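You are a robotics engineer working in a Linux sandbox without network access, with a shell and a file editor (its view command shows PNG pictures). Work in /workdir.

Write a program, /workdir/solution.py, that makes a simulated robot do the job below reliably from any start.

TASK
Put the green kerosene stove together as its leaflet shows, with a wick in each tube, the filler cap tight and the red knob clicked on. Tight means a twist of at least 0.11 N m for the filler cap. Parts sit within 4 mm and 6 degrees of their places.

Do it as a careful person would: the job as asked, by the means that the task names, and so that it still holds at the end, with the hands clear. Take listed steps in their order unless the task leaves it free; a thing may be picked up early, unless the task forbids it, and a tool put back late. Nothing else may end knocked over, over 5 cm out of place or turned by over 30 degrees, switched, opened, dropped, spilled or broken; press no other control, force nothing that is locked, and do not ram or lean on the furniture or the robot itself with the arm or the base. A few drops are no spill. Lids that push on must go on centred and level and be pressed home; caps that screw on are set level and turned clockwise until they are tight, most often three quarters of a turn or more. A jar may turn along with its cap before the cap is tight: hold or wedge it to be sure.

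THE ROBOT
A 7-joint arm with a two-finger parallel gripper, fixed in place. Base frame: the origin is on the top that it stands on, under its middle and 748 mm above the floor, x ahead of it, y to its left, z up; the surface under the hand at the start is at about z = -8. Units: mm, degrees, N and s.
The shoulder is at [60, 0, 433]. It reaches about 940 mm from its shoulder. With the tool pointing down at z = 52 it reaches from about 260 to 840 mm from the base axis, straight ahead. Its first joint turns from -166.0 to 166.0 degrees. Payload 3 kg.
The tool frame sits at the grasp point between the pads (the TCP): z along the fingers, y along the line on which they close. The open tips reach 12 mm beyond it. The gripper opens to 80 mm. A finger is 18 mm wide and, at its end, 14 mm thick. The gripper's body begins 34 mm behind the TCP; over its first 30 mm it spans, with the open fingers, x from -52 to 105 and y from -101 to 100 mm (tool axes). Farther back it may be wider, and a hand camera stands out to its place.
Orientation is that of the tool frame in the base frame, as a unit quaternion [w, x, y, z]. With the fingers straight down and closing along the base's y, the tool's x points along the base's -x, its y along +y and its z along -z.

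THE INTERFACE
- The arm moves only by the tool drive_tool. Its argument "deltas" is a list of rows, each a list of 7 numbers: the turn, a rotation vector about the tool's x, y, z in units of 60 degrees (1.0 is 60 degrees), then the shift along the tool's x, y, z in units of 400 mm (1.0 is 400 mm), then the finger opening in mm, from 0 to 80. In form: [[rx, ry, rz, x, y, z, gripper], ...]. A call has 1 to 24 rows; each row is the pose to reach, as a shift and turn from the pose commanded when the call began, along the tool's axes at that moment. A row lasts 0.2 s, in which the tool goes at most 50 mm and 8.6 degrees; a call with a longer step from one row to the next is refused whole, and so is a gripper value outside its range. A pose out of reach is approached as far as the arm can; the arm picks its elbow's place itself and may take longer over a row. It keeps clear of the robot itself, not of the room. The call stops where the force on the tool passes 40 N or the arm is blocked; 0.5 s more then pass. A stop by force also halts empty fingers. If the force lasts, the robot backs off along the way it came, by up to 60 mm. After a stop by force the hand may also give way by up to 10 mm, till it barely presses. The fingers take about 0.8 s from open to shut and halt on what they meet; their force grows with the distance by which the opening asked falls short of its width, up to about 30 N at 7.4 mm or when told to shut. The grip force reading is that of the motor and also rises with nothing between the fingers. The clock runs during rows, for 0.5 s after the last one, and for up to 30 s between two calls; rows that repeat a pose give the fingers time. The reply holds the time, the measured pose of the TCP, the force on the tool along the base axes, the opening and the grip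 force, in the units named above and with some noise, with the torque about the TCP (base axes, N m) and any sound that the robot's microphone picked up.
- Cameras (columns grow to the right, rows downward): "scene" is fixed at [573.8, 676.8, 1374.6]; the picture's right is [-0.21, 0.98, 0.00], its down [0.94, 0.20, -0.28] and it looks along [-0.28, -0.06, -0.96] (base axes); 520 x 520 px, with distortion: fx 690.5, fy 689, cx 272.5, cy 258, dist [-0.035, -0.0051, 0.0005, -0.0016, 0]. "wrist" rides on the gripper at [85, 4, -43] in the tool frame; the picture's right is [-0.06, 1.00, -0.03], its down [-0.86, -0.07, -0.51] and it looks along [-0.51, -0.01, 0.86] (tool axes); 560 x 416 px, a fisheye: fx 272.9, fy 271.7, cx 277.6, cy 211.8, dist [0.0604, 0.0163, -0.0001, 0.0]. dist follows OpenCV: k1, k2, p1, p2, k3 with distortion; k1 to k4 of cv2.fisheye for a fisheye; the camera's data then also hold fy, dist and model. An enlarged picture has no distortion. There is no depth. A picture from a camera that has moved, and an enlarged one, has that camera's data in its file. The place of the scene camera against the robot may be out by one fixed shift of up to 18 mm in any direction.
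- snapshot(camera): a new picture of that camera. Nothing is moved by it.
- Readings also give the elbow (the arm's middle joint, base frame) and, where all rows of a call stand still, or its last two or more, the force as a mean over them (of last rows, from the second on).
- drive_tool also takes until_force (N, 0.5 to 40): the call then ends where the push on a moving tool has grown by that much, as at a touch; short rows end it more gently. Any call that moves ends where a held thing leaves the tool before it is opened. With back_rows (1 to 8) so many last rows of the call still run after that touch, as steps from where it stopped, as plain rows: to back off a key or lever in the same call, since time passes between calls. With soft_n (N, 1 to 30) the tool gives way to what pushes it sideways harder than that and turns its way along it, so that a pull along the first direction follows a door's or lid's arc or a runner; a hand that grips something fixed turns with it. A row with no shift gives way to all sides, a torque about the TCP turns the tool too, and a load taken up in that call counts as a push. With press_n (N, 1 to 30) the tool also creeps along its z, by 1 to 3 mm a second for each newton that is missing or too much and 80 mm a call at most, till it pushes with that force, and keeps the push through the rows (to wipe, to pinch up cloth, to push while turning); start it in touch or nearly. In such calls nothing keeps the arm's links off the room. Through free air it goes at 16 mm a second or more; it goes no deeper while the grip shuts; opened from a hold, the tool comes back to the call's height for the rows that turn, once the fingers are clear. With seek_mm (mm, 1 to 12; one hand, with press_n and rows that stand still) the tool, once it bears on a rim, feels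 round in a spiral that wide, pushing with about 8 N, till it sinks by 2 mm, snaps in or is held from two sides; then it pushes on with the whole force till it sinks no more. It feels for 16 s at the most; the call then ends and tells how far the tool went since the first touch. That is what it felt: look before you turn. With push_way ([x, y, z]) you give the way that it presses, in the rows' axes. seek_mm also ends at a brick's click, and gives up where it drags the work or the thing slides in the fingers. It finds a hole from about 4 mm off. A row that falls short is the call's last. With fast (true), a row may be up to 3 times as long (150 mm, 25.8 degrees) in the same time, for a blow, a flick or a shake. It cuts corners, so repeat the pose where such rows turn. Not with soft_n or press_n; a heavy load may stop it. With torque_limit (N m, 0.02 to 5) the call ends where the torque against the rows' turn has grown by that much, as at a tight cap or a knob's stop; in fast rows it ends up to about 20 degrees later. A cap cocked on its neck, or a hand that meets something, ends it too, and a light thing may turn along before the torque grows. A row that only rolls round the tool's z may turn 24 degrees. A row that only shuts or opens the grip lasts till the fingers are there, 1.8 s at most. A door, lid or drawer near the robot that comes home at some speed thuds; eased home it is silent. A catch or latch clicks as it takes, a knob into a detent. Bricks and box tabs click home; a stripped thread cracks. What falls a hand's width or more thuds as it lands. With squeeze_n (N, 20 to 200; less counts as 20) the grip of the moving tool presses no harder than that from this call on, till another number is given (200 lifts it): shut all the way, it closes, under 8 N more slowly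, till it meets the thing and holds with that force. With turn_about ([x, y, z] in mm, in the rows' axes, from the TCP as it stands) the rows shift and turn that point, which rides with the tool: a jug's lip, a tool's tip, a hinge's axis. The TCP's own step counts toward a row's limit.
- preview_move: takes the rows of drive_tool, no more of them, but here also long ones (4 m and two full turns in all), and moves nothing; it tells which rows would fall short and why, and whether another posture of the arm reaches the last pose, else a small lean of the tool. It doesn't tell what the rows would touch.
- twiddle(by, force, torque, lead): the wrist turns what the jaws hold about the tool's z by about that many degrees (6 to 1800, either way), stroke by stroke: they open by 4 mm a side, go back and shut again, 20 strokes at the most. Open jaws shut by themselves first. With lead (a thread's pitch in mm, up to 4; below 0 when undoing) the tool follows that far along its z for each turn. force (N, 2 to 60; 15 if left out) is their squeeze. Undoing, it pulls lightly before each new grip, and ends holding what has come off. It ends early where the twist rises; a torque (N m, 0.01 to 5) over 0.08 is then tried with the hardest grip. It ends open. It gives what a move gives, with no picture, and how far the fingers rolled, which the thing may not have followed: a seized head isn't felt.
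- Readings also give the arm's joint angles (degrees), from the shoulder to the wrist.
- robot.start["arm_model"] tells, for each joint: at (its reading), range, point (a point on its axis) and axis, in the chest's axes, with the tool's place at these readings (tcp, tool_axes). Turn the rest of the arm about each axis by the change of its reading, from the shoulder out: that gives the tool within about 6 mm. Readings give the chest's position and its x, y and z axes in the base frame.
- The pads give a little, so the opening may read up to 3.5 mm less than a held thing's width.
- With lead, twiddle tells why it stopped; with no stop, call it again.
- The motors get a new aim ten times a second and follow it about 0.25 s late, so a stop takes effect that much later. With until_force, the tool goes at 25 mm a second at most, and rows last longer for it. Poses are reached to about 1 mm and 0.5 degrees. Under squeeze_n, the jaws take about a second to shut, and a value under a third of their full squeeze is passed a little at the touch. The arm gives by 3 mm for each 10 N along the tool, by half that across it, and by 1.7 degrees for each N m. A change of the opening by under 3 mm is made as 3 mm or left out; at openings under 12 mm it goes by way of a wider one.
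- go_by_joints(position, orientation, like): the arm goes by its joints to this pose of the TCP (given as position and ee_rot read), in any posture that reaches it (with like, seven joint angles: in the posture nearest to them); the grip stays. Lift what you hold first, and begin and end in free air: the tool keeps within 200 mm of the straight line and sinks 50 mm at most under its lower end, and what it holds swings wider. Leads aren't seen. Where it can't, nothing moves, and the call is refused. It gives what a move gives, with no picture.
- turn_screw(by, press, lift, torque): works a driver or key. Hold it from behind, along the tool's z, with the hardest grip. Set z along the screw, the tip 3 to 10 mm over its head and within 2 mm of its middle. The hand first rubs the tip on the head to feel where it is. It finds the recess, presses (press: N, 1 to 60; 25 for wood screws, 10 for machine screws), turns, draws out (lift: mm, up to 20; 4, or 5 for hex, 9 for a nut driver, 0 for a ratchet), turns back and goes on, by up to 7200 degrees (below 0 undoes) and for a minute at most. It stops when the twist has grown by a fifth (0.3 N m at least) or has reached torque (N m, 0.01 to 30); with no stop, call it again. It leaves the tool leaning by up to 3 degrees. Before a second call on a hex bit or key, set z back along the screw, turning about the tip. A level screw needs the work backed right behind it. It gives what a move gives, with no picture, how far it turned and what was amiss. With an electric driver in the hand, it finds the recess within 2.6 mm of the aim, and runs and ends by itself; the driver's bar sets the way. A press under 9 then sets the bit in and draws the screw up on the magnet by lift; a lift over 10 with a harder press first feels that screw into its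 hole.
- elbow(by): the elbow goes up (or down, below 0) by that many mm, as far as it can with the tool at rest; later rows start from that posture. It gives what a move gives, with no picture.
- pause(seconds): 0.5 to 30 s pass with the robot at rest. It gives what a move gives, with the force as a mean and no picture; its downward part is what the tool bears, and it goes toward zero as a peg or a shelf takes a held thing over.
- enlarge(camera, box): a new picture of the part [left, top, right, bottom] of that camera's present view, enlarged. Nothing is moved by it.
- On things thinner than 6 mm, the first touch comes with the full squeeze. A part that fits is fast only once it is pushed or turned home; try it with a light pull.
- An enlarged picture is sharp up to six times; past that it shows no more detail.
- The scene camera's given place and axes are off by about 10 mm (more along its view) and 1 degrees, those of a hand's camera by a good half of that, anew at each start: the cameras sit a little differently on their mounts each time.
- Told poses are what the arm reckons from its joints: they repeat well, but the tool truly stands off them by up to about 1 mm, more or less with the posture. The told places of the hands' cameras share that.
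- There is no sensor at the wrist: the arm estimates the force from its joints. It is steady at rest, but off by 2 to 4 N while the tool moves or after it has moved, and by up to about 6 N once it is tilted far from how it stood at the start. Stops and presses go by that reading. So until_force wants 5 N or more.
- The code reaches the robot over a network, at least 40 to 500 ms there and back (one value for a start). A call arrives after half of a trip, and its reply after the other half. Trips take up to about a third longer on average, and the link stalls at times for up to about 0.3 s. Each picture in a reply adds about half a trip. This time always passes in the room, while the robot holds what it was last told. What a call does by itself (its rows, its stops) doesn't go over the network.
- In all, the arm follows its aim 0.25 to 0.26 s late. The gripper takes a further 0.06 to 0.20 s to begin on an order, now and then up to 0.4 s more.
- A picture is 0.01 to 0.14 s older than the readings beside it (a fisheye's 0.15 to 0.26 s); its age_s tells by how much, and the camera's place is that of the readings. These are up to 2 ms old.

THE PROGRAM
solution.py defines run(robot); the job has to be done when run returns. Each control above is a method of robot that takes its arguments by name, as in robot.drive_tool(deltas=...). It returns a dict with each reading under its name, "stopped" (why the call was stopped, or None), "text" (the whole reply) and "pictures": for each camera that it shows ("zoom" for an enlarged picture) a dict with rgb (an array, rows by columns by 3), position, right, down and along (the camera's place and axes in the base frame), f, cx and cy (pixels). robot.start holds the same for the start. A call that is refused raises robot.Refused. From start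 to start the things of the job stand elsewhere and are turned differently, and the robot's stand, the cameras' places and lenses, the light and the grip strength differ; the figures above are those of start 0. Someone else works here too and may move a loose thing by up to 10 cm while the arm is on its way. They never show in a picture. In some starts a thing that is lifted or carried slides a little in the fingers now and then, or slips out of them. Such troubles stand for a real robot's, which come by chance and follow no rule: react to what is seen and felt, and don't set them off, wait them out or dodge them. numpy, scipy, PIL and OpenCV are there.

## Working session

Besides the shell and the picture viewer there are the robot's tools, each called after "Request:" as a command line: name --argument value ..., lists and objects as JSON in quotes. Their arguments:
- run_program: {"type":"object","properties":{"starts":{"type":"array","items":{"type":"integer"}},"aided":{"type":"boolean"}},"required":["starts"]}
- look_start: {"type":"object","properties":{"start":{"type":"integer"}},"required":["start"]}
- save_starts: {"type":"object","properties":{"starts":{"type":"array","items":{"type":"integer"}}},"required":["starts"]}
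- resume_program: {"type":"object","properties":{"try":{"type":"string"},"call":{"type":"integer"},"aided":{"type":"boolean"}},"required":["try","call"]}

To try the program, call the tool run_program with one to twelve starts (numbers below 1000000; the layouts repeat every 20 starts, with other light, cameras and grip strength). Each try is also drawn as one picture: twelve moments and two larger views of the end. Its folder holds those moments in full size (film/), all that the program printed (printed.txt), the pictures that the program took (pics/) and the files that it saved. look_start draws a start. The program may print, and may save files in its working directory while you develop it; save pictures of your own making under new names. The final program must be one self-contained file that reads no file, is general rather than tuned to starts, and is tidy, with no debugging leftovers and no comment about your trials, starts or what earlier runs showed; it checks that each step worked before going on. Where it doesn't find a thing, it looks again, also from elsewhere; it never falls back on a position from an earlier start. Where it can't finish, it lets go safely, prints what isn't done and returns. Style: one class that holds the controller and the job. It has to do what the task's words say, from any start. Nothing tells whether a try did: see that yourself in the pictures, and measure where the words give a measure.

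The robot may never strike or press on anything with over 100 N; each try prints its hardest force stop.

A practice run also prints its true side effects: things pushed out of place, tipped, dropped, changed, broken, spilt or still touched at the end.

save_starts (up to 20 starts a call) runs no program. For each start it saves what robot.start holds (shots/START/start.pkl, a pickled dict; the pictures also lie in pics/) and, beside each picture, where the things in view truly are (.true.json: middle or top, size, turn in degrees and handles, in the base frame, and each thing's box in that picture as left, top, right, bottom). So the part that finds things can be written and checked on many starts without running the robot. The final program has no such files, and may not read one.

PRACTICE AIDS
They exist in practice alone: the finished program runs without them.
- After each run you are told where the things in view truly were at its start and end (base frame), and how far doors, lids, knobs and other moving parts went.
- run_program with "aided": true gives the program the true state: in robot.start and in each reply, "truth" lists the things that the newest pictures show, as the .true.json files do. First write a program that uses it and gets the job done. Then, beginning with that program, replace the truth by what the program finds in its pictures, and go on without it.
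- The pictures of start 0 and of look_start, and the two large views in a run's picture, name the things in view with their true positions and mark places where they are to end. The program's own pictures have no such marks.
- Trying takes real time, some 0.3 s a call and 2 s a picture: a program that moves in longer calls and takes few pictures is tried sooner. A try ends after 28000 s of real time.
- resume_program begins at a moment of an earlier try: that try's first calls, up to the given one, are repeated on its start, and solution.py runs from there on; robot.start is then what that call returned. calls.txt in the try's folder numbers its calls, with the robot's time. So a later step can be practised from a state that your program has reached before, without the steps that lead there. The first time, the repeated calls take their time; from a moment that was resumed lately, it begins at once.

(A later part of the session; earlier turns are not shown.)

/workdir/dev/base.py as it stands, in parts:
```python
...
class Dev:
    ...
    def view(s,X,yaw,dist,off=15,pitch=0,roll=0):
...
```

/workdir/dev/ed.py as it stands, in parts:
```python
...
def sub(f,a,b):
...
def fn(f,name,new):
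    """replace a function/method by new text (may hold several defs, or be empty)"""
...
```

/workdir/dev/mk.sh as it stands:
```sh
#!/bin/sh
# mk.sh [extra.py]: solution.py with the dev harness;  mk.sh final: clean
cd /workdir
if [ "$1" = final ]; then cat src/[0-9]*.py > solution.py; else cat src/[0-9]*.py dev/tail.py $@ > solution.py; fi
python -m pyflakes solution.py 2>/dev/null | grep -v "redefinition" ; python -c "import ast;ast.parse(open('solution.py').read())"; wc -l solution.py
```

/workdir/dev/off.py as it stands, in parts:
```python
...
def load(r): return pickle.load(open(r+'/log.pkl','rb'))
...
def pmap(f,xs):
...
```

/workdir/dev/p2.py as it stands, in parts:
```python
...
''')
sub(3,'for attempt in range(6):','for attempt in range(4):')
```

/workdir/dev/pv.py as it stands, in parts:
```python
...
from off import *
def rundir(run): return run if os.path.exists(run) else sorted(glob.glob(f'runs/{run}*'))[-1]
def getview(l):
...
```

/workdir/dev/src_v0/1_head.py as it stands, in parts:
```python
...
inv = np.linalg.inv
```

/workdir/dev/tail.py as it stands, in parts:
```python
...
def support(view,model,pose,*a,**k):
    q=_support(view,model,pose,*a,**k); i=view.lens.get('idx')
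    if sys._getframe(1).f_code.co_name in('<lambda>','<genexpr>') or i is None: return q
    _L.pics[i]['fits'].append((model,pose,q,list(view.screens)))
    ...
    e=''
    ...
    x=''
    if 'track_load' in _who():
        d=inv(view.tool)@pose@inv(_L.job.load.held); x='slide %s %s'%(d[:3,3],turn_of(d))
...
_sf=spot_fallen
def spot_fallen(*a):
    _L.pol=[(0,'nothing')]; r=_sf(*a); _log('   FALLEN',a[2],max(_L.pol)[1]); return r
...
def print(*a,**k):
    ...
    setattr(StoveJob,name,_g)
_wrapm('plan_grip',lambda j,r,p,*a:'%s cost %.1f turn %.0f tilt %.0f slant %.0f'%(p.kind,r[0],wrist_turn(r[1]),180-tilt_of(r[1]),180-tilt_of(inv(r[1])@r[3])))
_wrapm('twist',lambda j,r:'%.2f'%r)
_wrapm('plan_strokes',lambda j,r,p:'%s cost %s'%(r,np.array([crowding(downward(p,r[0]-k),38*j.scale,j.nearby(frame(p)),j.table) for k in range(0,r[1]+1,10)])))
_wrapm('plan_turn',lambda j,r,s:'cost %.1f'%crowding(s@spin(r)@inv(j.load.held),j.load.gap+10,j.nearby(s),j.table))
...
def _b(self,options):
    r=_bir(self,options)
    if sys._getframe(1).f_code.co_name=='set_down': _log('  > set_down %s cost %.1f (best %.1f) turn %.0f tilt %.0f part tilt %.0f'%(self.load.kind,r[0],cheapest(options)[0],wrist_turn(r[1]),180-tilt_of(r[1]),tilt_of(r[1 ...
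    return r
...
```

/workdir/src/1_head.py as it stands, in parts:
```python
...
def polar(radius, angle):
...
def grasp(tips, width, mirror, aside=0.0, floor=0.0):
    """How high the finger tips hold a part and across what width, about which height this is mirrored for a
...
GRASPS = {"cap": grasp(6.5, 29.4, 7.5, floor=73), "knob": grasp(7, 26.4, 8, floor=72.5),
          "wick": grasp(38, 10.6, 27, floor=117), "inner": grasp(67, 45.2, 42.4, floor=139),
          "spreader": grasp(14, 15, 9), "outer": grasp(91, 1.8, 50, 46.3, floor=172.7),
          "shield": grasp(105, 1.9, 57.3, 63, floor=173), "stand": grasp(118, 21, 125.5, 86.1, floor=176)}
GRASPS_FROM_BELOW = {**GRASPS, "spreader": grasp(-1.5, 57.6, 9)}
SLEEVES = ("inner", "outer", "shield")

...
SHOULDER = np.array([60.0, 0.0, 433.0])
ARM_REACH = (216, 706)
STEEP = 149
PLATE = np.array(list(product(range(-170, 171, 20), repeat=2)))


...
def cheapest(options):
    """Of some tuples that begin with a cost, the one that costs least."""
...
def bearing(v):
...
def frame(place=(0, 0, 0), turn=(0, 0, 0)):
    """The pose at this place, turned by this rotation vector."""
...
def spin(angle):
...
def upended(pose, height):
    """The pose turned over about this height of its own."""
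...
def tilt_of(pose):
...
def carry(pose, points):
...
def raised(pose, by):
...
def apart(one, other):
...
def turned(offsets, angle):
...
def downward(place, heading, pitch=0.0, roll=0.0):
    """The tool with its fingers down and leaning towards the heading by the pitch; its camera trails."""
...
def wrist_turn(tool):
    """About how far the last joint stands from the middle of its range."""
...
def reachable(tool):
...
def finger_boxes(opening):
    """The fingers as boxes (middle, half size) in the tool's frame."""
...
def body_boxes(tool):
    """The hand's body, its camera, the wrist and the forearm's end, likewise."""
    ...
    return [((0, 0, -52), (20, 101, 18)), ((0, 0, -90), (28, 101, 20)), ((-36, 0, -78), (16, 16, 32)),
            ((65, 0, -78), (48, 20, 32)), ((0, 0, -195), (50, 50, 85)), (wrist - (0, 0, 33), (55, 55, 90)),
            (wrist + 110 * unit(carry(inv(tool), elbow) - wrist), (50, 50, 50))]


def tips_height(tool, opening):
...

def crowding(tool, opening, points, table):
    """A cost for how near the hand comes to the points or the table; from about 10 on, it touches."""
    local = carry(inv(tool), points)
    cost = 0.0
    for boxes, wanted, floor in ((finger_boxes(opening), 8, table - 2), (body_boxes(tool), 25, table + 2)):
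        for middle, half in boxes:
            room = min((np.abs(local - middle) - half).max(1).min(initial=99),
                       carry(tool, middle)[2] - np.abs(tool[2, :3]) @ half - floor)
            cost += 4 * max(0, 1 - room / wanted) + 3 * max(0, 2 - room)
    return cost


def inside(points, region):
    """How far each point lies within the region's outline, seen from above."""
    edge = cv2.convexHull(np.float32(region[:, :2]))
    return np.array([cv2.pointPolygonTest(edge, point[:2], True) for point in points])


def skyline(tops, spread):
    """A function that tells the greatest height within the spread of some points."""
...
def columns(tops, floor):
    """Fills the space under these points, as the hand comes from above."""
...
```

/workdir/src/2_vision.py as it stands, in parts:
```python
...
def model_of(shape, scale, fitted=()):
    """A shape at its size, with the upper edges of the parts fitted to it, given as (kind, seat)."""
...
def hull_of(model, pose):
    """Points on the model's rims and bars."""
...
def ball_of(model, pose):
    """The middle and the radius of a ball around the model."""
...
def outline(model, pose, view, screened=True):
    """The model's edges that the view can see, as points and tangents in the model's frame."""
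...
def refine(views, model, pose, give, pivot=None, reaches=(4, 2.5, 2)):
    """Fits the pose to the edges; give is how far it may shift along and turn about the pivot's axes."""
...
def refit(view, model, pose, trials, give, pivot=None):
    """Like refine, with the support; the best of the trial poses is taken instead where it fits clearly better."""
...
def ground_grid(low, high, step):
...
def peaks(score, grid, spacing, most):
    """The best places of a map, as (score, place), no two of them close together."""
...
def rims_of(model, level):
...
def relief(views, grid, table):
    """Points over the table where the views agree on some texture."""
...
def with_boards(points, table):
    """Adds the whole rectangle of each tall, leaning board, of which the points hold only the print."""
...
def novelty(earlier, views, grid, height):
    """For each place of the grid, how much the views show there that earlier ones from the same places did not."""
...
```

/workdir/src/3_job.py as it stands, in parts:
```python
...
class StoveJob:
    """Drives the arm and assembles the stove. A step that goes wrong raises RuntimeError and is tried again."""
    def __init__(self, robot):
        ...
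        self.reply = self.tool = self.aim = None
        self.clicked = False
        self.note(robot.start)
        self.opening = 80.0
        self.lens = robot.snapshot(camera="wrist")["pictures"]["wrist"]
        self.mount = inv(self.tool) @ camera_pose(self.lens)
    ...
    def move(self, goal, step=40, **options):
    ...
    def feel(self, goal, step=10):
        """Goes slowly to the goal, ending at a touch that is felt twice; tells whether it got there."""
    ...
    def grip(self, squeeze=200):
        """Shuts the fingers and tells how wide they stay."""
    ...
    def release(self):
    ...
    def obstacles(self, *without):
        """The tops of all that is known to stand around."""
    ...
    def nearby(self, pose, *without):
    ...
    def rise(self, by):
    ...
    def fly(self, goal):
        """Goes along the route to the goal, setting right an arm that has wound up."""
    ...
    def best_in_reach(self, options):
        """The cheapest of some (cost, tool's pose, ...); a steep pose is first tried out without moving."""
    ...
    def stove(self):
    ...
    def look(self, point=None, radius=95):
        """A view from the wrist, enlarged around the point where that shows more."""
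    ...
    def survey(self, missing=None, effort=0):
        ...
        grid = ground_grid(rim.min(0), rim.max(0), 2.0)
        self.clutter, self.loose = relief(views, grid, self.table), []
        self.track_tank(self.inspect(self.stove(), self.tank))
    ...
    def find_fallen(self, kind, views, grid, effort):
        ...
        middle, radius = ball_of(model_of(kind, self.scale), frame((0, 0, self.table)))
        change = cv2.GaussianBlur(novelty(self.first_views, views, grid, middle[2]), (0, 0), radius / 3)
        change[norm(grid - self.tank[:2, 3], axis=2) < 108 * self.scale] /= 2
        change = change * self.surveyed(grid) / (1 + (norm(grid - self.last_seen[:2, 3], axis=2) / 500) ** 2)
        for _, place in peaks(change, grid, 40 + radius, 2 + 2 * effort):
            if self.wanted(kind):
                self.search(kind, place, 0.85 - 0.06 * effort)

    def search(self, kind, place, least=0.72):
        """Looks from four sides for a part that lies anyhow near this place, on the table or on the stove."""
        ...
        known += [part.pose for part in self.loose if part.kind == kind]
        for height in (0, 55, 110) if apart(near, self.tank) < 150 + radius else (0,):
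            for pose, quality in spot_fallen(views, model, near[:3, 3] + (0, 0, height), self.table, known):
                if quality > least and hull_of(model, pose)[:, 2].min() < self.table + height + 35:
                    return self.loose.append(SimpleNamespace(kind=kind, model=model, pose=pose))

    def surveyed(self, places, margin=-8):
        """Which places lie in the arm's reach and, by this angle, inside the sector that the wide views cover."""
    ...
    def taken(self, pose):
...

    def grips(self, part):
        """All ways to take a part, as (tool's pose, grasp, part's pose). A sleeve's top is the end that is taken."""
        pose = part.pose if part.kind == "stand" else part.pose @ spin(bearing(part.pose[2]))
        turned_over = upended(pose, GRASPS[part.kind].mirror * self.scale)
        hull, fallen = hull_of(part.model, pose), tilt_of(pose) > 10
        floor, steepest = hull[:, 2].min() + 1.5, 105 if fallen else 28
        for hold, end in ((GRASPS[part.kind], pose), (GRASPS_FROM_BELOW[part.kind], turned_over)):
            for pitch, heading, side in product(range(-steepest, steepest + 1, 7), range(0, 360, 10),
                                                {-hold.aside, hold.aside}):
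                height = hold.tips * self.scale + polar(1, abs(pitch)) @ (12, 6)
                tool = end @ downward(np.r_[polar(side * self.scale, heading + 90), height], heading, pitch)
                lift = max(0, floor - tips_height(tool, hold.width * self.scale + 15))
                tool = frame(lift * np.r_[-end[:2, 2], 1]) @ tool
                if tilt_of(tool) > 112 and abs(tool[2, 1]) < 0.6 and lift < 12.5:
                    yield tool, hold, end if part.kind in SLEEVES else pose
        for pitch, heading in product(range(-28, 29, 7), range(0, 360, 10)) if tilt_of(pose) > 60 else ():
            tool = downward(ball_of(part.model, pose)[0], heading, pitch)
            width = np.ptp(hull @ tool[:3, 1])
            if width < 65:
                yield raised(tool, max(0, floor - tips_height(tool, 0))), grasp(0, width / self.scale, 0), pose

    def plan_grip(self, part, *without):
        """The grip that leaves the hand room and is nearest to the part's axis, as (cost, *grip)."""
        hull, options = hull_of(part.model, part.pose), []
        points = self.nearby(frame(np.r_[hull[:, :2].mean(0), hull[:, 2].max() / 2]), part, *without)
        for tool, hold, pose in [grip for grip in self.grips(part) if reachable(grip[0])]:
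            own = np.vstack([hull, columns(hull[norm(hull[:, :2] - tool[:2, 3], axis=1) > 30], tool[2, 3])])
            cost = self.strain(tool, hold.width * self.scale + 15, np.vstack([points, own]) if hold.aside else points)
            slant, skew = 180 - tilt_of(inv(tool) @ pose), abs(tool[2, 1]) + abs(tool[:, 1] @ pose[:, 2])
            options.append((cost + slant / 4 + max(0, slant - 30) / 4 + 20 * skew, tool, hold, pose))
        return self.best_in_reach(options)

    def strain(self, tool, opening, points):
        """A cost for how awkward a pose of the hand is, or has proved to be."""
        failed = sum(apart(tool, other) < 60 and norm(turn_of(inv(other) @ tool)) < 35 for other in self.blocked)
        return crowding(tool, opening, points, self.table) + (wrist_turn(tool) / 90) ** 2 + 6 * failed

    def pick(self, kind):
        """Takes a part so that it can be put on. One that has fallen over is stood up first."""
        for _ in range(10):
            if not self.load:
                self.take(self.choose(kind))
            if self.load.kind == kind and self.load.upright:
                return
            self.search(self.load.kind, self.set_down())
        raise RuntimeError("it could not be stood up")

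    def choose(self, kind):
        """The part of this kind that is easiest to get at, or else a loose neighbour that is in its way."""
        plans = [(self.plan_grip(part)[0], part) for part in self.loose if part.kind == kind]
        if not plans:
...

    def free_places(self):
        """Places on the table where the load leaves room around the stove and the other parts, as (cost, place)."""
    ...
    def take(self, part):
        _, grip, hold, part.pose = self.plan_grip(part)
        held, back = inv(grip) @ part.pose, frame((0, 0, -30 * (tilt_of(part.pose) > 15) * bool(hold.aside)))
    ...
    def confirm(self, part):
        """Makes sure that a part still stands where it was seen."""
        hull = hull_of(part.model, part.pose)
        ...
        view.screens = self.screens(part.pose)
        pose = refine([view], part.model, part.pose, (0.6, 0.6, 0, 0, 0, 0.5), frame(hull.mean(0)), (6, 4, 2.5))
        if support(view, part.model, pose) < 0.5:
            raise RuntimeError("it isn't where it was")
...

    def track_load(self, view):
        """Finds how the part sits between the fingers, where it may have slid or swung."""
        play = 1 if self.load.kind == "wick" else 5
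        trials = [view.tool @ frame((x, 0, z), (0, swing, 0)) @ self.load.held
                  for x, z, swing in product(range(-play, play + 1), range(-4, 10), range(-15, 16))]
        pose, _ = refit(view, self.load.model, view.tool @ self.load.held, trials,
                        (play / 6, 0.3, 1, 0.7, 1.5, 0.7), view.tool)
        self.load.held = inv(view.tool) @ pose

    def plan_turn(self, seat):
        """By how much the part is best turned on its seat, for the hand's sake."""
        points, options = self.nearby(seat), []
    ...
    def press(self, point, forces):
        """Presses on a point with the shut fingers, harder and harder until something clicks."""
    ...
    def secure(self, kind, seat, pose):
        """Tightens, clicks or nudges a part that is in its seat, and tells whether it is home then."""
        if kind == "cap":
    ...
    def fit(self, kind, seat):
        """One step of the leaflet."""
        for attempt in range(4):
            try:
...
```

```bash
cd /workdir && cat > dev/p17.py <<'E'
from ed import *
sub(3,'self.clutter, self.loose = relief(views, grid, self.table), []','self.clutter, self.loose = with_boards(relief(views, grid, self.table), self.table), []')
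fn(1,'crowding','''
def crowding(tool, opening, points, table):
    """A cost for how near the hand comes to the points or the table; from about 10 on, it touches."""
    local = carry(inv(tool), points)
    cost = 0.0
    for boxes, wanted, floor in ((finger_boxes(opening), 8, table), (body_boxes(tool), 25, table + 3)):
        for middle, half in boxes:
            room = (np.abs(local - middle) - half).max(1).min(initial=99)
            lowest = carry(tool, middle)[2] - np.abs(tool[2, :3]) @ half
            cost += 4 * max(0, 1 - room / wanted) + 3 * max(0, 2 - room) + 6 * max(0, floor - lowest)
    return cost


def righting(held):
    """A cost for the work of getting a part upright that is held like this; over a table, the hand leans only so far."""
    slant, pitch = 180 - tilt_of(held), bearing(-held[2::-2, 2])
    left = tilt_of(downward((0, 0, 0), 0, np.clip(pitch, *PITCHES)) @ held)
    return min(slant, 30) / 4 + left / 4 + 10 * ((slant > 30) + (left > 45) + (left > 101))
''')
sub(1,'STEEP = 149\n','STEEP = 149\nPITCHES = (-54, 28)\n')
sub(1,'((65, 0, -78), (48, 20, 32))','((63, 0, -79), (47, 20, 32))')
fn(3,'grips','''
    def grips(self, part):
        """All ways to take a part, as (tool's pose, grasp, part's pose). A sleeve's top is the end that is taken."""
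        pose = part.pose if part.kind == "stand" else part.pose @ spin(bearing(part.pose[2]))
        turned_over = upended(pose, GRASPS[part.kind].mirror * self.scale)
        hull = hull_of(part.model, pose)
        floor = hull[:, 2].min() + 1.5
        pitches = range(-102, 103, 6) if tilt_of(pose) > 10 else range(-28, 29, 7)
        headings = range(0, 360, 15 if part.kind == "stand" else 10)
        for hold, end in ((GRASPS[part.kind], pose), (GRASPS_FROM_BELOW[part.kind], turned_over)):
            for pitch, heading, side in product(pitches, headings, {-hold.aside, hold.aside}):
                height = hold.tips * self.scale + polar(6, abs(pitch)).sum()
                tool = end @ downward(np.r_[polar(side * self.scale, heading + 90), height], heading, pitch)
                tool = tool @ frame((0, 0, -6))
                lift = max(0, floor - tips_height(tool, hold.width * self.scale + 15))
                tool = frame(lift * np.r_[-end[:2, 2], 1]) @ tool
                if tilt_of(tool) > 112 and abs(tool[2, 1]) < 0.6 and lift < 12.5:
                    yield tool, hold, end if part.kind in SLEEVES else pose
        for pitch, heading in product(range(-28, 29, 7), headings) if tilt_of(pose) > 60 else ():
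            tool = downward(ball_of(part.model, pose)[0], heading, pitch)
            width = np.ptp(hull @ tool[:3, 1])
            if width < 65 and abs(tool[:, 1] @ pose[:, 2]) > 0.97:
                yield raised(tool, max(0, floor - tips_height(tool, 0))), grasp(0, width / self.scale, 0), pose
''')
fn(3,'plan_grip','''
    def plan_grip(self, part, *without):
        """The grip that leaves the hand room and is nearest to the part's axis, as (cost, *grip, strain)."""
        hull, options = hull_of(part.model, part.pose), []
        points = self.nearby(frame(np.r_[hull[:, :2].mean(0), hull[:, 2].max() / 2]), part, *without)
        for tool, hold, pose in [grip for grip in self.grips(part) if reachable(grip[0])]:
            own = np.vstack([hull, columns(hull[norm(hull[:, :2] - tool[:2, 3], axis=1) > 30], tool[2, 3])])
            strain = self.strain(tool, hold.width * self.scale + 15, np.vstack([points, own]) if hold.aside else points)
            skew = abs(tool[2, 1]) + abs(tool[:, 1] @ pose[:, 2]) * (hold.tips > 0)
            options.append((strain + righting(inv(tool) @ pose) + 20 * skew, tool, hold, pose, strain))
        return self.best_in_reach(options)
''')
sub(3,'''            skew = abs(tool[2, 1]) + abs(tool[:, 1] @ pose[:, 2]) * (hold.tips > 0)
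            options.append((strain + righting(inv(tool) @ pose) + 20 * skew, tool, hold, pose, strain))''','''            options.append((strain + righting(inv(tool) @ pose) + 20 * abs(tool[2, 1]), tool, hold, pose, strain))''')
sub(3,'+ 6 * failed','+ 10 * failed')
sub(3,'_, grip, hold, part.pose = self.plan_grip(part)','_, grip, hold, part.pose, _ = self.plan_grip(part)')
fn(3,'pick','''
    def pick(self, kind):
        """Takes a part so that it can be put on. One that has fallen over is stood up first."""
        leave = [kind, "wick"]
        for _ in range(7):
            if not self.load:
                self.take(self.choose(kind, leave))
            if self.load.kind == kind and self.load.upright:
                return
            leave.append(self.load.kind)
            self.search(self.load.kind, self.set_down(kind))
        raise RuntimeError("it could not be stood up")
''')
fn(3,'choose','''
    def choose(self, kind, leave):
        """The part of this kind that is easiest to get at, or else a loose neighbour that is in its way."""
        plans = [(*self.plan_grip(part), part) for part in self.loose if part.kind == kind]
        if not plans:
            raise RuntimeError("it was not found")
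        *_, strain, part = cheapest(plans)
        if strain > 18:
            plans += [(self.plan_grip(part, other)[0] + self.plan_grip(other)[0] + 12, other) for other in self.loose
                      if other.kind not in leave and apart(other.pose, part.pose) < 260]
        return cheapest(plans)[-1]
''')
fn(3,'free_places','''
    def free_places(self, due):
        """Places on the table where the load leaves room around the stove and the parts, as (cost, place)."""
        radius = max(40, rims_of(self.load.model, 0)[0][0] if self.load.kind != "wick" else 0)
        beside = self.clutter[inside(self.clutter, self.ground) > -150, :2]
        grid = ground_grid(self.tank[:2, 3] - 450, self.tank[:2, 3] + 450, 10)
        places, tops = grid.reshape(-1, 2), self.obstacles()
        room = np.min([KDTree(tops[:, :2]).query(places)[0], KDTree(tops[tops[:, 2] > 200, :2]).query(places)[0] - 90,
                       inside(places, np.vstack([self.ground, beside]))], axis=0) - radius
        cost = (norm(places - self.tool[:2, 3], axis=1) / 40 + np.abs(norm(places - SHOULDER[:2], axis=1) - 520) / 20
                + np.maximum(60 - room, 0) / 4 + 5 * np.maximum(15 - room, 0))
        for pose, wanted in [(part.pose, 130 if part.kind == due else 70) for part in self.loose] + [(self.tank, 160)]:
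            cost += np.maximum(wanted + radius - norm(places - pose[:2, 3], axis=1), 0) / 2
        merit = self.surveyed(grid, 15) / (1 + cost.reshape(grid.shape[:2]))
        return [(1 / score, place) for score, place in peaks(merit, grid, 40, 8)]
''')
fn(3,'set_down','''
    def set_down(self, due):
        """Sets the load on the table, as nearly upright as the hand allows and out of the way of the kind of part
        that is due. Tells where."""
        self.track_load(self.look())
        options, opening = [], self.load.gap + 10
        for cost, place in self.free_places(due):
            points = self.nearby(frame(np.r_[place, self.table]))
            if not self.load.upright:
                again = [downward(np.r_[place, self.table + 22], heading, PITCHES[0]) for heading in range(0, 360, 20)]
                cost += min([self.strain(tool, 45, points) for tool in again if reachable(tool)] + [60])
            for heading, pitch in product(range(0, 360, 20), range(-80, 81, 2)):
                pose = downward((0, 0, 0), heading, pitch) @ self.load.held
                if tilt_of(pose) < 185 - tilt_of(self.load.held):
                    foot = np.r_[ball_of(self.load.model, pose)[0][:2], hull_of(self.load.model, pose)[:, 2].min()]
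                    tool = downward(np.r_[place, self.table] - foot, heading, pitch)
                    tool = raised(tool, max(0, self.table + 1 - tips_height(tool, 0)))
                    if reachable(tool):
                        options.append((cost / 2 + self.strain(tool, opening, points) + tilt_of(pose) / 2, tool, place))
        _, tool, place = self.best_in_reach(options)
        self.fly(tool)
        self.feel(raised(tool, -2), 3)
        self.release()
        self.move(self.aim @ frame((0, 0, -35)), 6)
        self.rise(100)
        return place
''')
sub(3,'''                self.set_down()
''','''                self.set_down(None)
''')
sub(3,'''        for height in (0, 55, 110) if apart(near, self.tank) < 150 + radius else (0,):
            for pose, quality in spot_fallen(views, model, near[:3, 3] + (0, 0, height), self.table, known):
                if quality > least and hull_of(model, pose)[:, 2].min() < self.table + height + 35:
                    return self.loose.append(SimpleNamespace(kind=kind, model=model, pose=pose))
''','''        heights = (0, 55, 110) if apart(near, self.tank) < 150 + radius else (0,)
        found = [(-quality, pose) for height in heights
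                 for pose, quality in spot_fallen(views, model, near[:3, 3] + (0, 0, height), self.table, known)
                 if quality > least and hull_of(model, pose)[:, 2].min() < self.table + heights[-1] + 40]
        if found:
            self.loose.append(SimpleNamespace(kind=kind, model=model, pose=rested(model, cheapest(found)[1], self.table)))
''')
sub(2,'''def spot_fallen(''','''def rested(model, pose, table):
    """The pose, put level and on the table if it is very nearly so."""
    middle = ball_of(model, pose)[0]
    if hull_of(model, pose)[:, 2].min() > table + 4:
        return pose
    if abs(pose[2, 2]) > 0.998:
        pose = frame(middle, np.degrees(np.cross(pose[:3, 2], (0, 0, pose[2, 2])))) @ frame(-middle) @ pose
    return raised(pose, table - hull_of(model, pose)[:, 2].min())


def spot_fallen(''')
sub(3,'''        change = cv2.GaussianBlur(novelty(self.first_views, views, grid, middle[2]), (0, 0), radius / 3)
        change[norm(grid - self.tank[:2, 3], axis=2) < 108 * self.scale] /= 2
        change = change * self.surveyed(grid) / (1 + (norm(grid - self.last_seen[:2, 3], axis=2) / 500) ** 2)
''','''        on_tank = norm(grid - self.tank[:2, 3], axis=2) < 108 * self.scale
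        change = cv2.GaussianBlur(novelty(self.first_views, views, grid, middle[2] + 60 * on_tank), (0, 0), radius / 3)
        change = change * self.surveyed(grid) / (1 + on_tank + (norm(grid - self.last_seen[:2, 3], axis=2) / 500) ** 2)
''')
sub(3,'self.search(kind, place, 0.85 - 0.06 * effort)','self.search(kind, place, max(0.85 - 0.05 * effort, 0.68))')
sub(3,'''        pose = refine([view], part.model, part.pose, (0.6, 0.6, 0, 0, 0, 0.5), frame(hull.mean(0)), (6, 4, 2.5))
''','''        if len(outline(part.model, part.pose, view)[0]) < 20:
            return
        pose = refine([view], part.model, part.pose, (0.6, 0.6, 0, 0, 0, 0.5), frame(hull.mean(0)), (6, 4, 2.5))
''')
sub(3,'"""Makes sure that a part still stands where it was seen."""','"""Makes sure that a part still stands where it was seen, unless it is hidden from here."""')
fn(3,'track_load','''
    def track_load(self, view):
        """Finds how the part sits between the fingers, where it may have slid, swung or, held by its wall, turned."""
        slide, yaw = (0, 8) if GRASPS[self.load.kind].aside else (1 if self.load.kind == "wick" else 5, 0)
        trials = [view.tool @ frame((x, 0, z), (0, swing, 0) + turn * self.load.held[:3, 2]) @ self.load.held
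                  for x, turn in product(range(-slide, slide + 1), range(-yaw, yaw + 1))
                  for z, swing in product(range(-4, 10), range(-15, 16))]
        pose, _ = refit(view, self.load.model, view.tool @ self.load.held, trials,
                        (slide / 6 + yaw / 10, 0.3, 1, 0.7, 1.5, 0.7 + yaw / 10), view.tool)
        self.load.held = inv(view.tool) @ pose
''')
sub(3,'''        else:
            self.clicked = False
            self.press(max(hull_of(model_of(kind, self.scale), pose), key=lambda point: point[2]), (6,))
''','''        elif kind == "wick":
            self.clicked = False
            self.press(carry(pose, (0, 0, 54 * self.scale)), (6,))
        else:
            self.take(SimpleNamespace(kind=kind, model=model_of(kind, self.scale), pose=pose))
            self.place(kind, seat)
''')
sub(3,'"""Tightens, clicks or nudges a part that is in its seat, and tells whether it is home then."""','"""Tightens, clicks, nudges or sets anew a part that is on its seat, and tells whether it is home then."""')
sub(3,'for attempt in range(4):','for attempt in range(6):')
E
cd dev && python p17.py && cd .. && sed -i "s/'%s cost %.1f turn %.0f tilt %.0f slant %.0f'%(p.kind,r\[0\],/'%s cost %.1f strain %.1f turn %.0f tilt %.0f slant %.0f'%(p.kind,r[0],r[4],/" dev/tail.py && dev/mk.sh dev/x5.py && cat > dev/t_sd.py <<'E'
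# offline: plan_grip + set_down from a logged state
from top import *
import cProfile
def state(run,idx):
    D=load(rundir(run)); st=getview(D['pics'][idx])[1]; j=StoveJob.__new__(StoveJob); vars(j).update(vars(st))
    j.clutter=with_boards(np.load('dev/cases/cl_%s_0.npy'%run),j.table); j.ground=PLATE
    for model, pose in [(part.model, part.pose) for part in j.loose] + [(j.stove(), j.tank)]:
        j.clutter = j.clutter[inside(j.clutter, hull_of(model, pose)) < -14]; j.ground = np.vstack([j.ground, hull_of(model, pose)[:, :2]])
    j.best_in_reach=cheapest; j.blocked=[]
    for n in 'track_load look fly feel release move rise'.split(): setattr(j,n,lambda *a:None)
    return j
def one(a):
    run,idx,kind=a.split(':'); j=state(run,int(idx)); p=[p for p in j.loose if p.kind==kind][0]; t=time.time(); c,tool,hold,pose,s=j.plan_grip(p)
    out='%s grip %.0f/%.0f tilt %.0f slant %.0f %.0fs'%(a,c,s,180-tilt_of(tool),180-tilt_of(inv(tool)@pose),time.time()-t)
    j.loose=[q for q in j.loose if q is not p]; j.tool=tool; j.load=SimpleNamespace(kind=kind,gap=hold.width,held=inv(tool)@pose,upright=False,model=p.model); R=[]
    j.best_in_reach=lambda o:(R.append(cheapest(o)),R[0])[1]; t=time.time(); j.set_down(kind); r=R[0]
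    return out+' | set %.0f tilt %.0f part %.0f %s turn %.0f low %.1f %.0fs'%(r[0],180-tilt_of(r[1]),tilt_of(r[1]@j.load.held),r[2],wrist_turn(r[1]),hull_of(p.model,r[1]@j.load.held)[:,2].min()-j.table,time.time()-t)
if __name__=='__main__': print('\n'.join(pmap(one,sys.argv[1:])))
E
python dev/t_sd.py 023_start19:63:cap 023_start1:97:knob 023_start2:62:cap 023_start16:107:knob 023_start1:357:inner 023_start1:364:inner
```

```text
1587 solution.pymultiprocessing.pool.RemoteTraceback: 
"""
Traceback (most recent call last):
  File "/workdir/dev/t_sd.py", line 13, in one
    run,idx,kind=a.split(':'); j=state(run,int(idx)); p=[p for p in j.loose if p.kind==kind][0]; t=time.time(); c,tool,hold,pose,s=j.plan_grip(p)
                                 ~~~~~^^^^^^^^^^^^^^
  File "/workdir/dev/t_sd.py", line 5, in state
    D=load(rundir(run)); st=getview(D['pics'][idx])[1]; j=StoveJob.__new__(StoveJob); vars(j).update(vars(st))
                                    ~~~~~~~~~^^^^^
IndexError: list index out of range
"""

The above exception was the direct cause of the following exception:

Traceback (most recent call last):
  File "/workdir/dev/t_sd.py", line 18, in <module>
    if __name__=='__main__': print('\n'.join(pmap(one,sys.argv[1:])))
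                                             ~~~~^^^^^^^^^^^^^^^^^^
  File "/workdir/dev/off.py", line 21, in pmap
    with mp.Pool(2) as p: return p.map(f,xs,1)
                                 ~~~~~^^^^^^^^
IndexError: list index out of range
```

```bash
cd /workdir && ls -la runs/023*/log.pkl | awk '{print $5,$9}'; df -h . | tail -1; du -sh runs; sed -i "s/def rundir(run): return run if os.path.exists(run) else/def rundir(run): return run if os.path.exists(run) else 'runs\/'+run if os.path.exists('runs\/'+run) else/" dev/pv.py; rm dev/cases/cl_023_start1_0.npy; python dev/t_b.py 023_start1:0; python dev/t_sd.py 023_start19:63:cap 023_start1:97:knob 023_start2:62:cap 023_start16:107:knob 023_start1:357:inner 023_start1:364:inner 2>&1 | tail -8
```

```text
172151262 runs/023_start1/log.pkl
73696500 runs/023_start10/log.pkl
111192100 runs/023_start14/log.pkl
83475715 runs/023_start15/log.pkl
145424307 runs/023_start16/log.pkl
239930233 runs/023_start17/log.pkl
88640380 runs/023_start18/log.pkl
104559198 runs/023_start19/log.pkl
81456040 runs/023_start2/log.pkl
128880711 runs/023_start4/log.pkl
/dev/vda        252G   12G   71G  14% /
9.6G	runs
023_start1:0 0.5s | stove [406 186 257] [-237  224  271] | press [406 186 257] [-18 235 245]
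023_start19:63:cap grip 58/6 tilt 29 slant 150 3s | set 56 tilt 54 part 96 [509.55 240.34] turn -53 low -0.0 31s
023_start1:97:knob grip 55/7 tilt 14 slant 87 1s | set 46 tilt 50 part 82 [361.96 438.24] turn -60 low 0.2 38s
023_start2:62:cap grip 52/1 tilt 30 slant 150 2s | set 61 tilt 54 part 96 [256.31 423.33] turn -69 low -0.0 50s
023_start16:107:knob grip 131/58 tilt 12 slant 168 5s | set 90 tilt 32 part 136 [573.31 339.42] turn 82 low -0.0 67s
023_start1:357:inner grip 104/56 tilt 12 slant 96 2s | set 24 tilt 60 part 36 [361.92 438.28] turn 58 low 0.0 25s
023_start1:364:inner grip 75/45 tilt 10 slant 90 2s | set 21 tilt 80 part 10 [481.92 128.28] turn -2 low 0.0 41s
```

```bash
cd /workdir && cat > dev/p18.py <<'E'
from ed import *
sub(1,'SLEEVES = (','INNER_BY_WALL = grasp(77, 2.5, 42.4, 21.5)\nSLEEVES = (')
sub(3,'''        for hold, end in ((GRASPS[part.kind], pose), (GRASPS_FROM_BELOW[part.kind], turned_over)):
''','''        holds = [(GRASPS[part.kind], pose), (GRASPS_FROM_BELOW[part.kind], turned_over)]
        if part.kind == "inner" and tilt_of(pose) > 60:
            holds += [(INNER_BY_WALL, pose), (INNER_BY_WALL, turned_over)]
        for hold, end in holds:
''')
fn(3,'set_down','''
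    def stances(self):
        """Some poses of the tool that rest the load on the table at the origin, as (cost, pose)."""
        stances = []
        for pitch in range(-80, 81, 2):
            pose = downward((0, 0, 0), 0, pitch) @ self.load.held
            foot = np.r_[ball_of(self.load.model, pose)[0][:2], hull_of(self.load.model, pose)[:, 2].min()]
            tool = downward((0, 0, self.table) - foot, 0, pitch)
            tool = raised(tool, max(0, self.table + 1 - tips_height(tool, 0)))
            if crowding(frame((500, 0, 0)) @ tool, 0, self.clutter[:0], self.table) < 1:
                stances.append((tilt_of(pose) / 2 + 10 * (tilt_of(pose) > 101), tool))
        return sorted(stances, key=lambda stance: stance[0])[:17:4]

    def set_down(self, due):
        """Sets the load on the table, as nearly upright as the hand allows and out of the way of the kind of part
        that is due. Tells where."""
        self.track_load(self.look())
        options, stances = [], self.stances()
        for cost, place in self.free_places(due):
            points = self.nearby(frame(np.r_[place, self.table]))
            if not self.load.upright:
                again = [downward(np.r_[place, self.table + 22], heading, PITCHES[0]) for heading in range(0, 360, 20)]
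                cost += min([self.strain(tool, 45, points) for tool in again if reachable(tool)] + [60])
            for heading, (lean, stance) in product(range(0, 360, 15), stances):
                tool = frame(np.r_[place, 0], (0, 0, heading)) @ stance
                if reachable(tool):
                    options.append((cost / 2 + lean + self.strain(tool, self.load.gap + 10, points), tool, place))
        _, tool, place = self.best_in_reach(options)
        self.fly(tool)
        self.feel(raised(tool, -2), 3)
        self.release()
        self.move(self.aim @ frame((0, 0, -35)), 6)
        self.rise(100)
        return place
''')
E
cd dev && python p18.py && cd .. && python dev/t_sd.py 023_start19:63:cap 023_start1:97:knob 023_start2:62:cap 023_start16:107:knob 023_start1:357:inner 023_start1:364:inner 2>&1 | tail -8;  python dev/pv.py 023_start1 3 353 355 365
```

```text
023_start19:63:cap grip 58/6 tilt 29 slant 150 4s | set 56 tilt 54 part 96 [509.55 240.34] turn -43 low -0.0 4s
023_start1:97:knob grip 55/7 tilt 14 slant 87 1s | set 46 tilt 50 part 82 [361.96 438.24] turn -55 low 0.2 5s
023_start2:62:cap grip 52/1 tilt 30 slant 150 2s | set 60 tilt 54 part 96 [256.31 423.33] turn -65 low -0.0 6s
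023_start16:107:knob grip 131/58 tilt 12 slant 168 5s | set 100 tilt 56 part 136 [573.31 339.42] turn -108 low 0.0 7s
023_start1:357:inner grip 48/20 tilt 37 slant 54 6s | set 6 tilt 54 part 0 [361.92 438.28] turn 81 low 0.0 4s
023_start1:364:inner grip 49/22 tilt 37 slant 54 6s | set 20 tilt 54 part 0 [491.92 388.28] turn 80 low 0.0 5s
```

View /workdir/v/a.png

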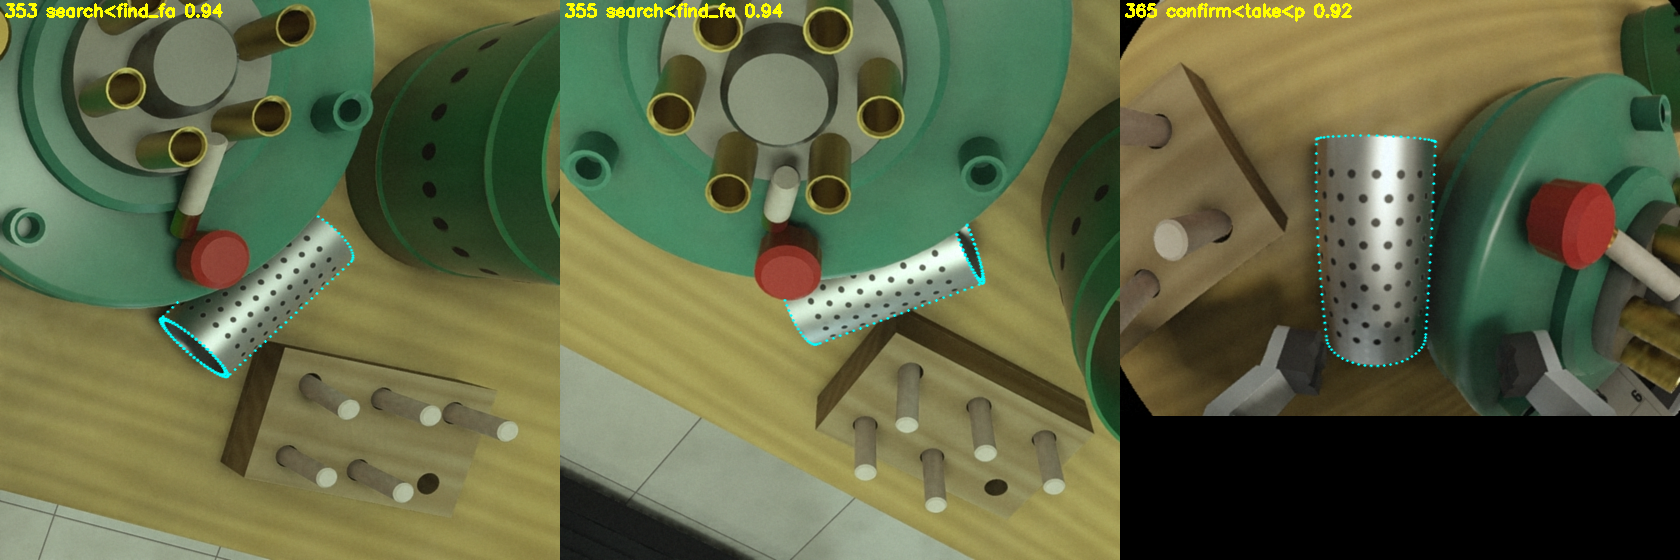

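```bash
cd /workdir && sed -n '1070,1082p' runs/023_start1/dev.txt | grep '#\|RESULT' | cut -c1-150; for k in wick cap knob inner spreader outer shield stand; do echo -n "$k: "; grep -h " locate $k " runs/019_*/dev.txt runs/018_*/dev.txt | awk '{if($1==p){if($4>m)m=$4; print m}else m=$4; p=$1}' | sort -n | awk '{a[NR]=$1}END{print NR,a[1],a[2],a[3],a[4],a[int(NR/2)],a[NR]}'; done; echo empty seats; for f in runs/02[23]_*/dev.txt; do grep -A8 'injected' $f | grep ' locate [a-z]* 0'; done | awk '{if($4>m[$3])m[$3]=$4; n[$3]++}END{for(k in m)print k,n[k],m[k]}'
```

```text
   #313 track_tank<locate tank 0.89 [162.2 478.6  -1.6] tilt 0.0 yaw 52.0 err [ 0.2 -0.4  0.2] tilt 0 yaw -0.0 
   #313 locate wick 0.71 [184.  506.3  83.5] tilt 0.5  err [ 13.2 -24.6  28.5] tilt 49 
   #313 locate wick 0.58 [184.7 505.6  98.2] tilt 1.3  err [ 13.2 -25.1  43.2] tilt 49 
RESULT ok wick
wick: 93 0.36 0.47 0.78 0.82 0.95 1.00
cap: 29 0.32 0.36 0.36 0.37 0.86 0.95
knob: 20 0.20 0.90 0.90 0.92 0.97 1.00
inner: 21 0.40 0.40 0.43 0.44 0.96 0.99
spreader: 17 0.45 0.87 0.88 0.88 0.88 0.96
outer: 16 0.93 0.97 0.97 0.98 0.99 1.00
shield: 18 0.29 0.30 0.32 0.70 0.92 0.97
stand: 17 0.27 0.27 0.27 0.27 0.82 0.88
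empty seats
inner 14 0.43
wick 18 0.71
stand 10 0.43
cap 28 0.43
spreader 2 0.46
shield 8 0.42
knob 19 0.40
outer 8 0.42
```

```bash
cd /workdir && ls && cat dev/mk.sh && wc -l src/*
```

```text
dev
pics
runs
shots
solution.py
src
start0
v
#!/bin/sh
# mk.sh [extra.py]: solution.py with the dev harness;  mk.sh final: clean
cd /workdir
if [ "$1" = final ]; then cat src/[0-9]*.py > solution.py; else cat src/[0-9]*.py dev/tail.py $@ > solution.py; fi
python -m pyflakes solution.py 2>/dev/null | grep -v "redefinition" ; python -c "import ast;ast.parse(open('solution.py').read())"; wc -l solution.py
  298 src/1_head.py
  480 src/2_vision.py
  716 src/3_job.py
 1494 total
```

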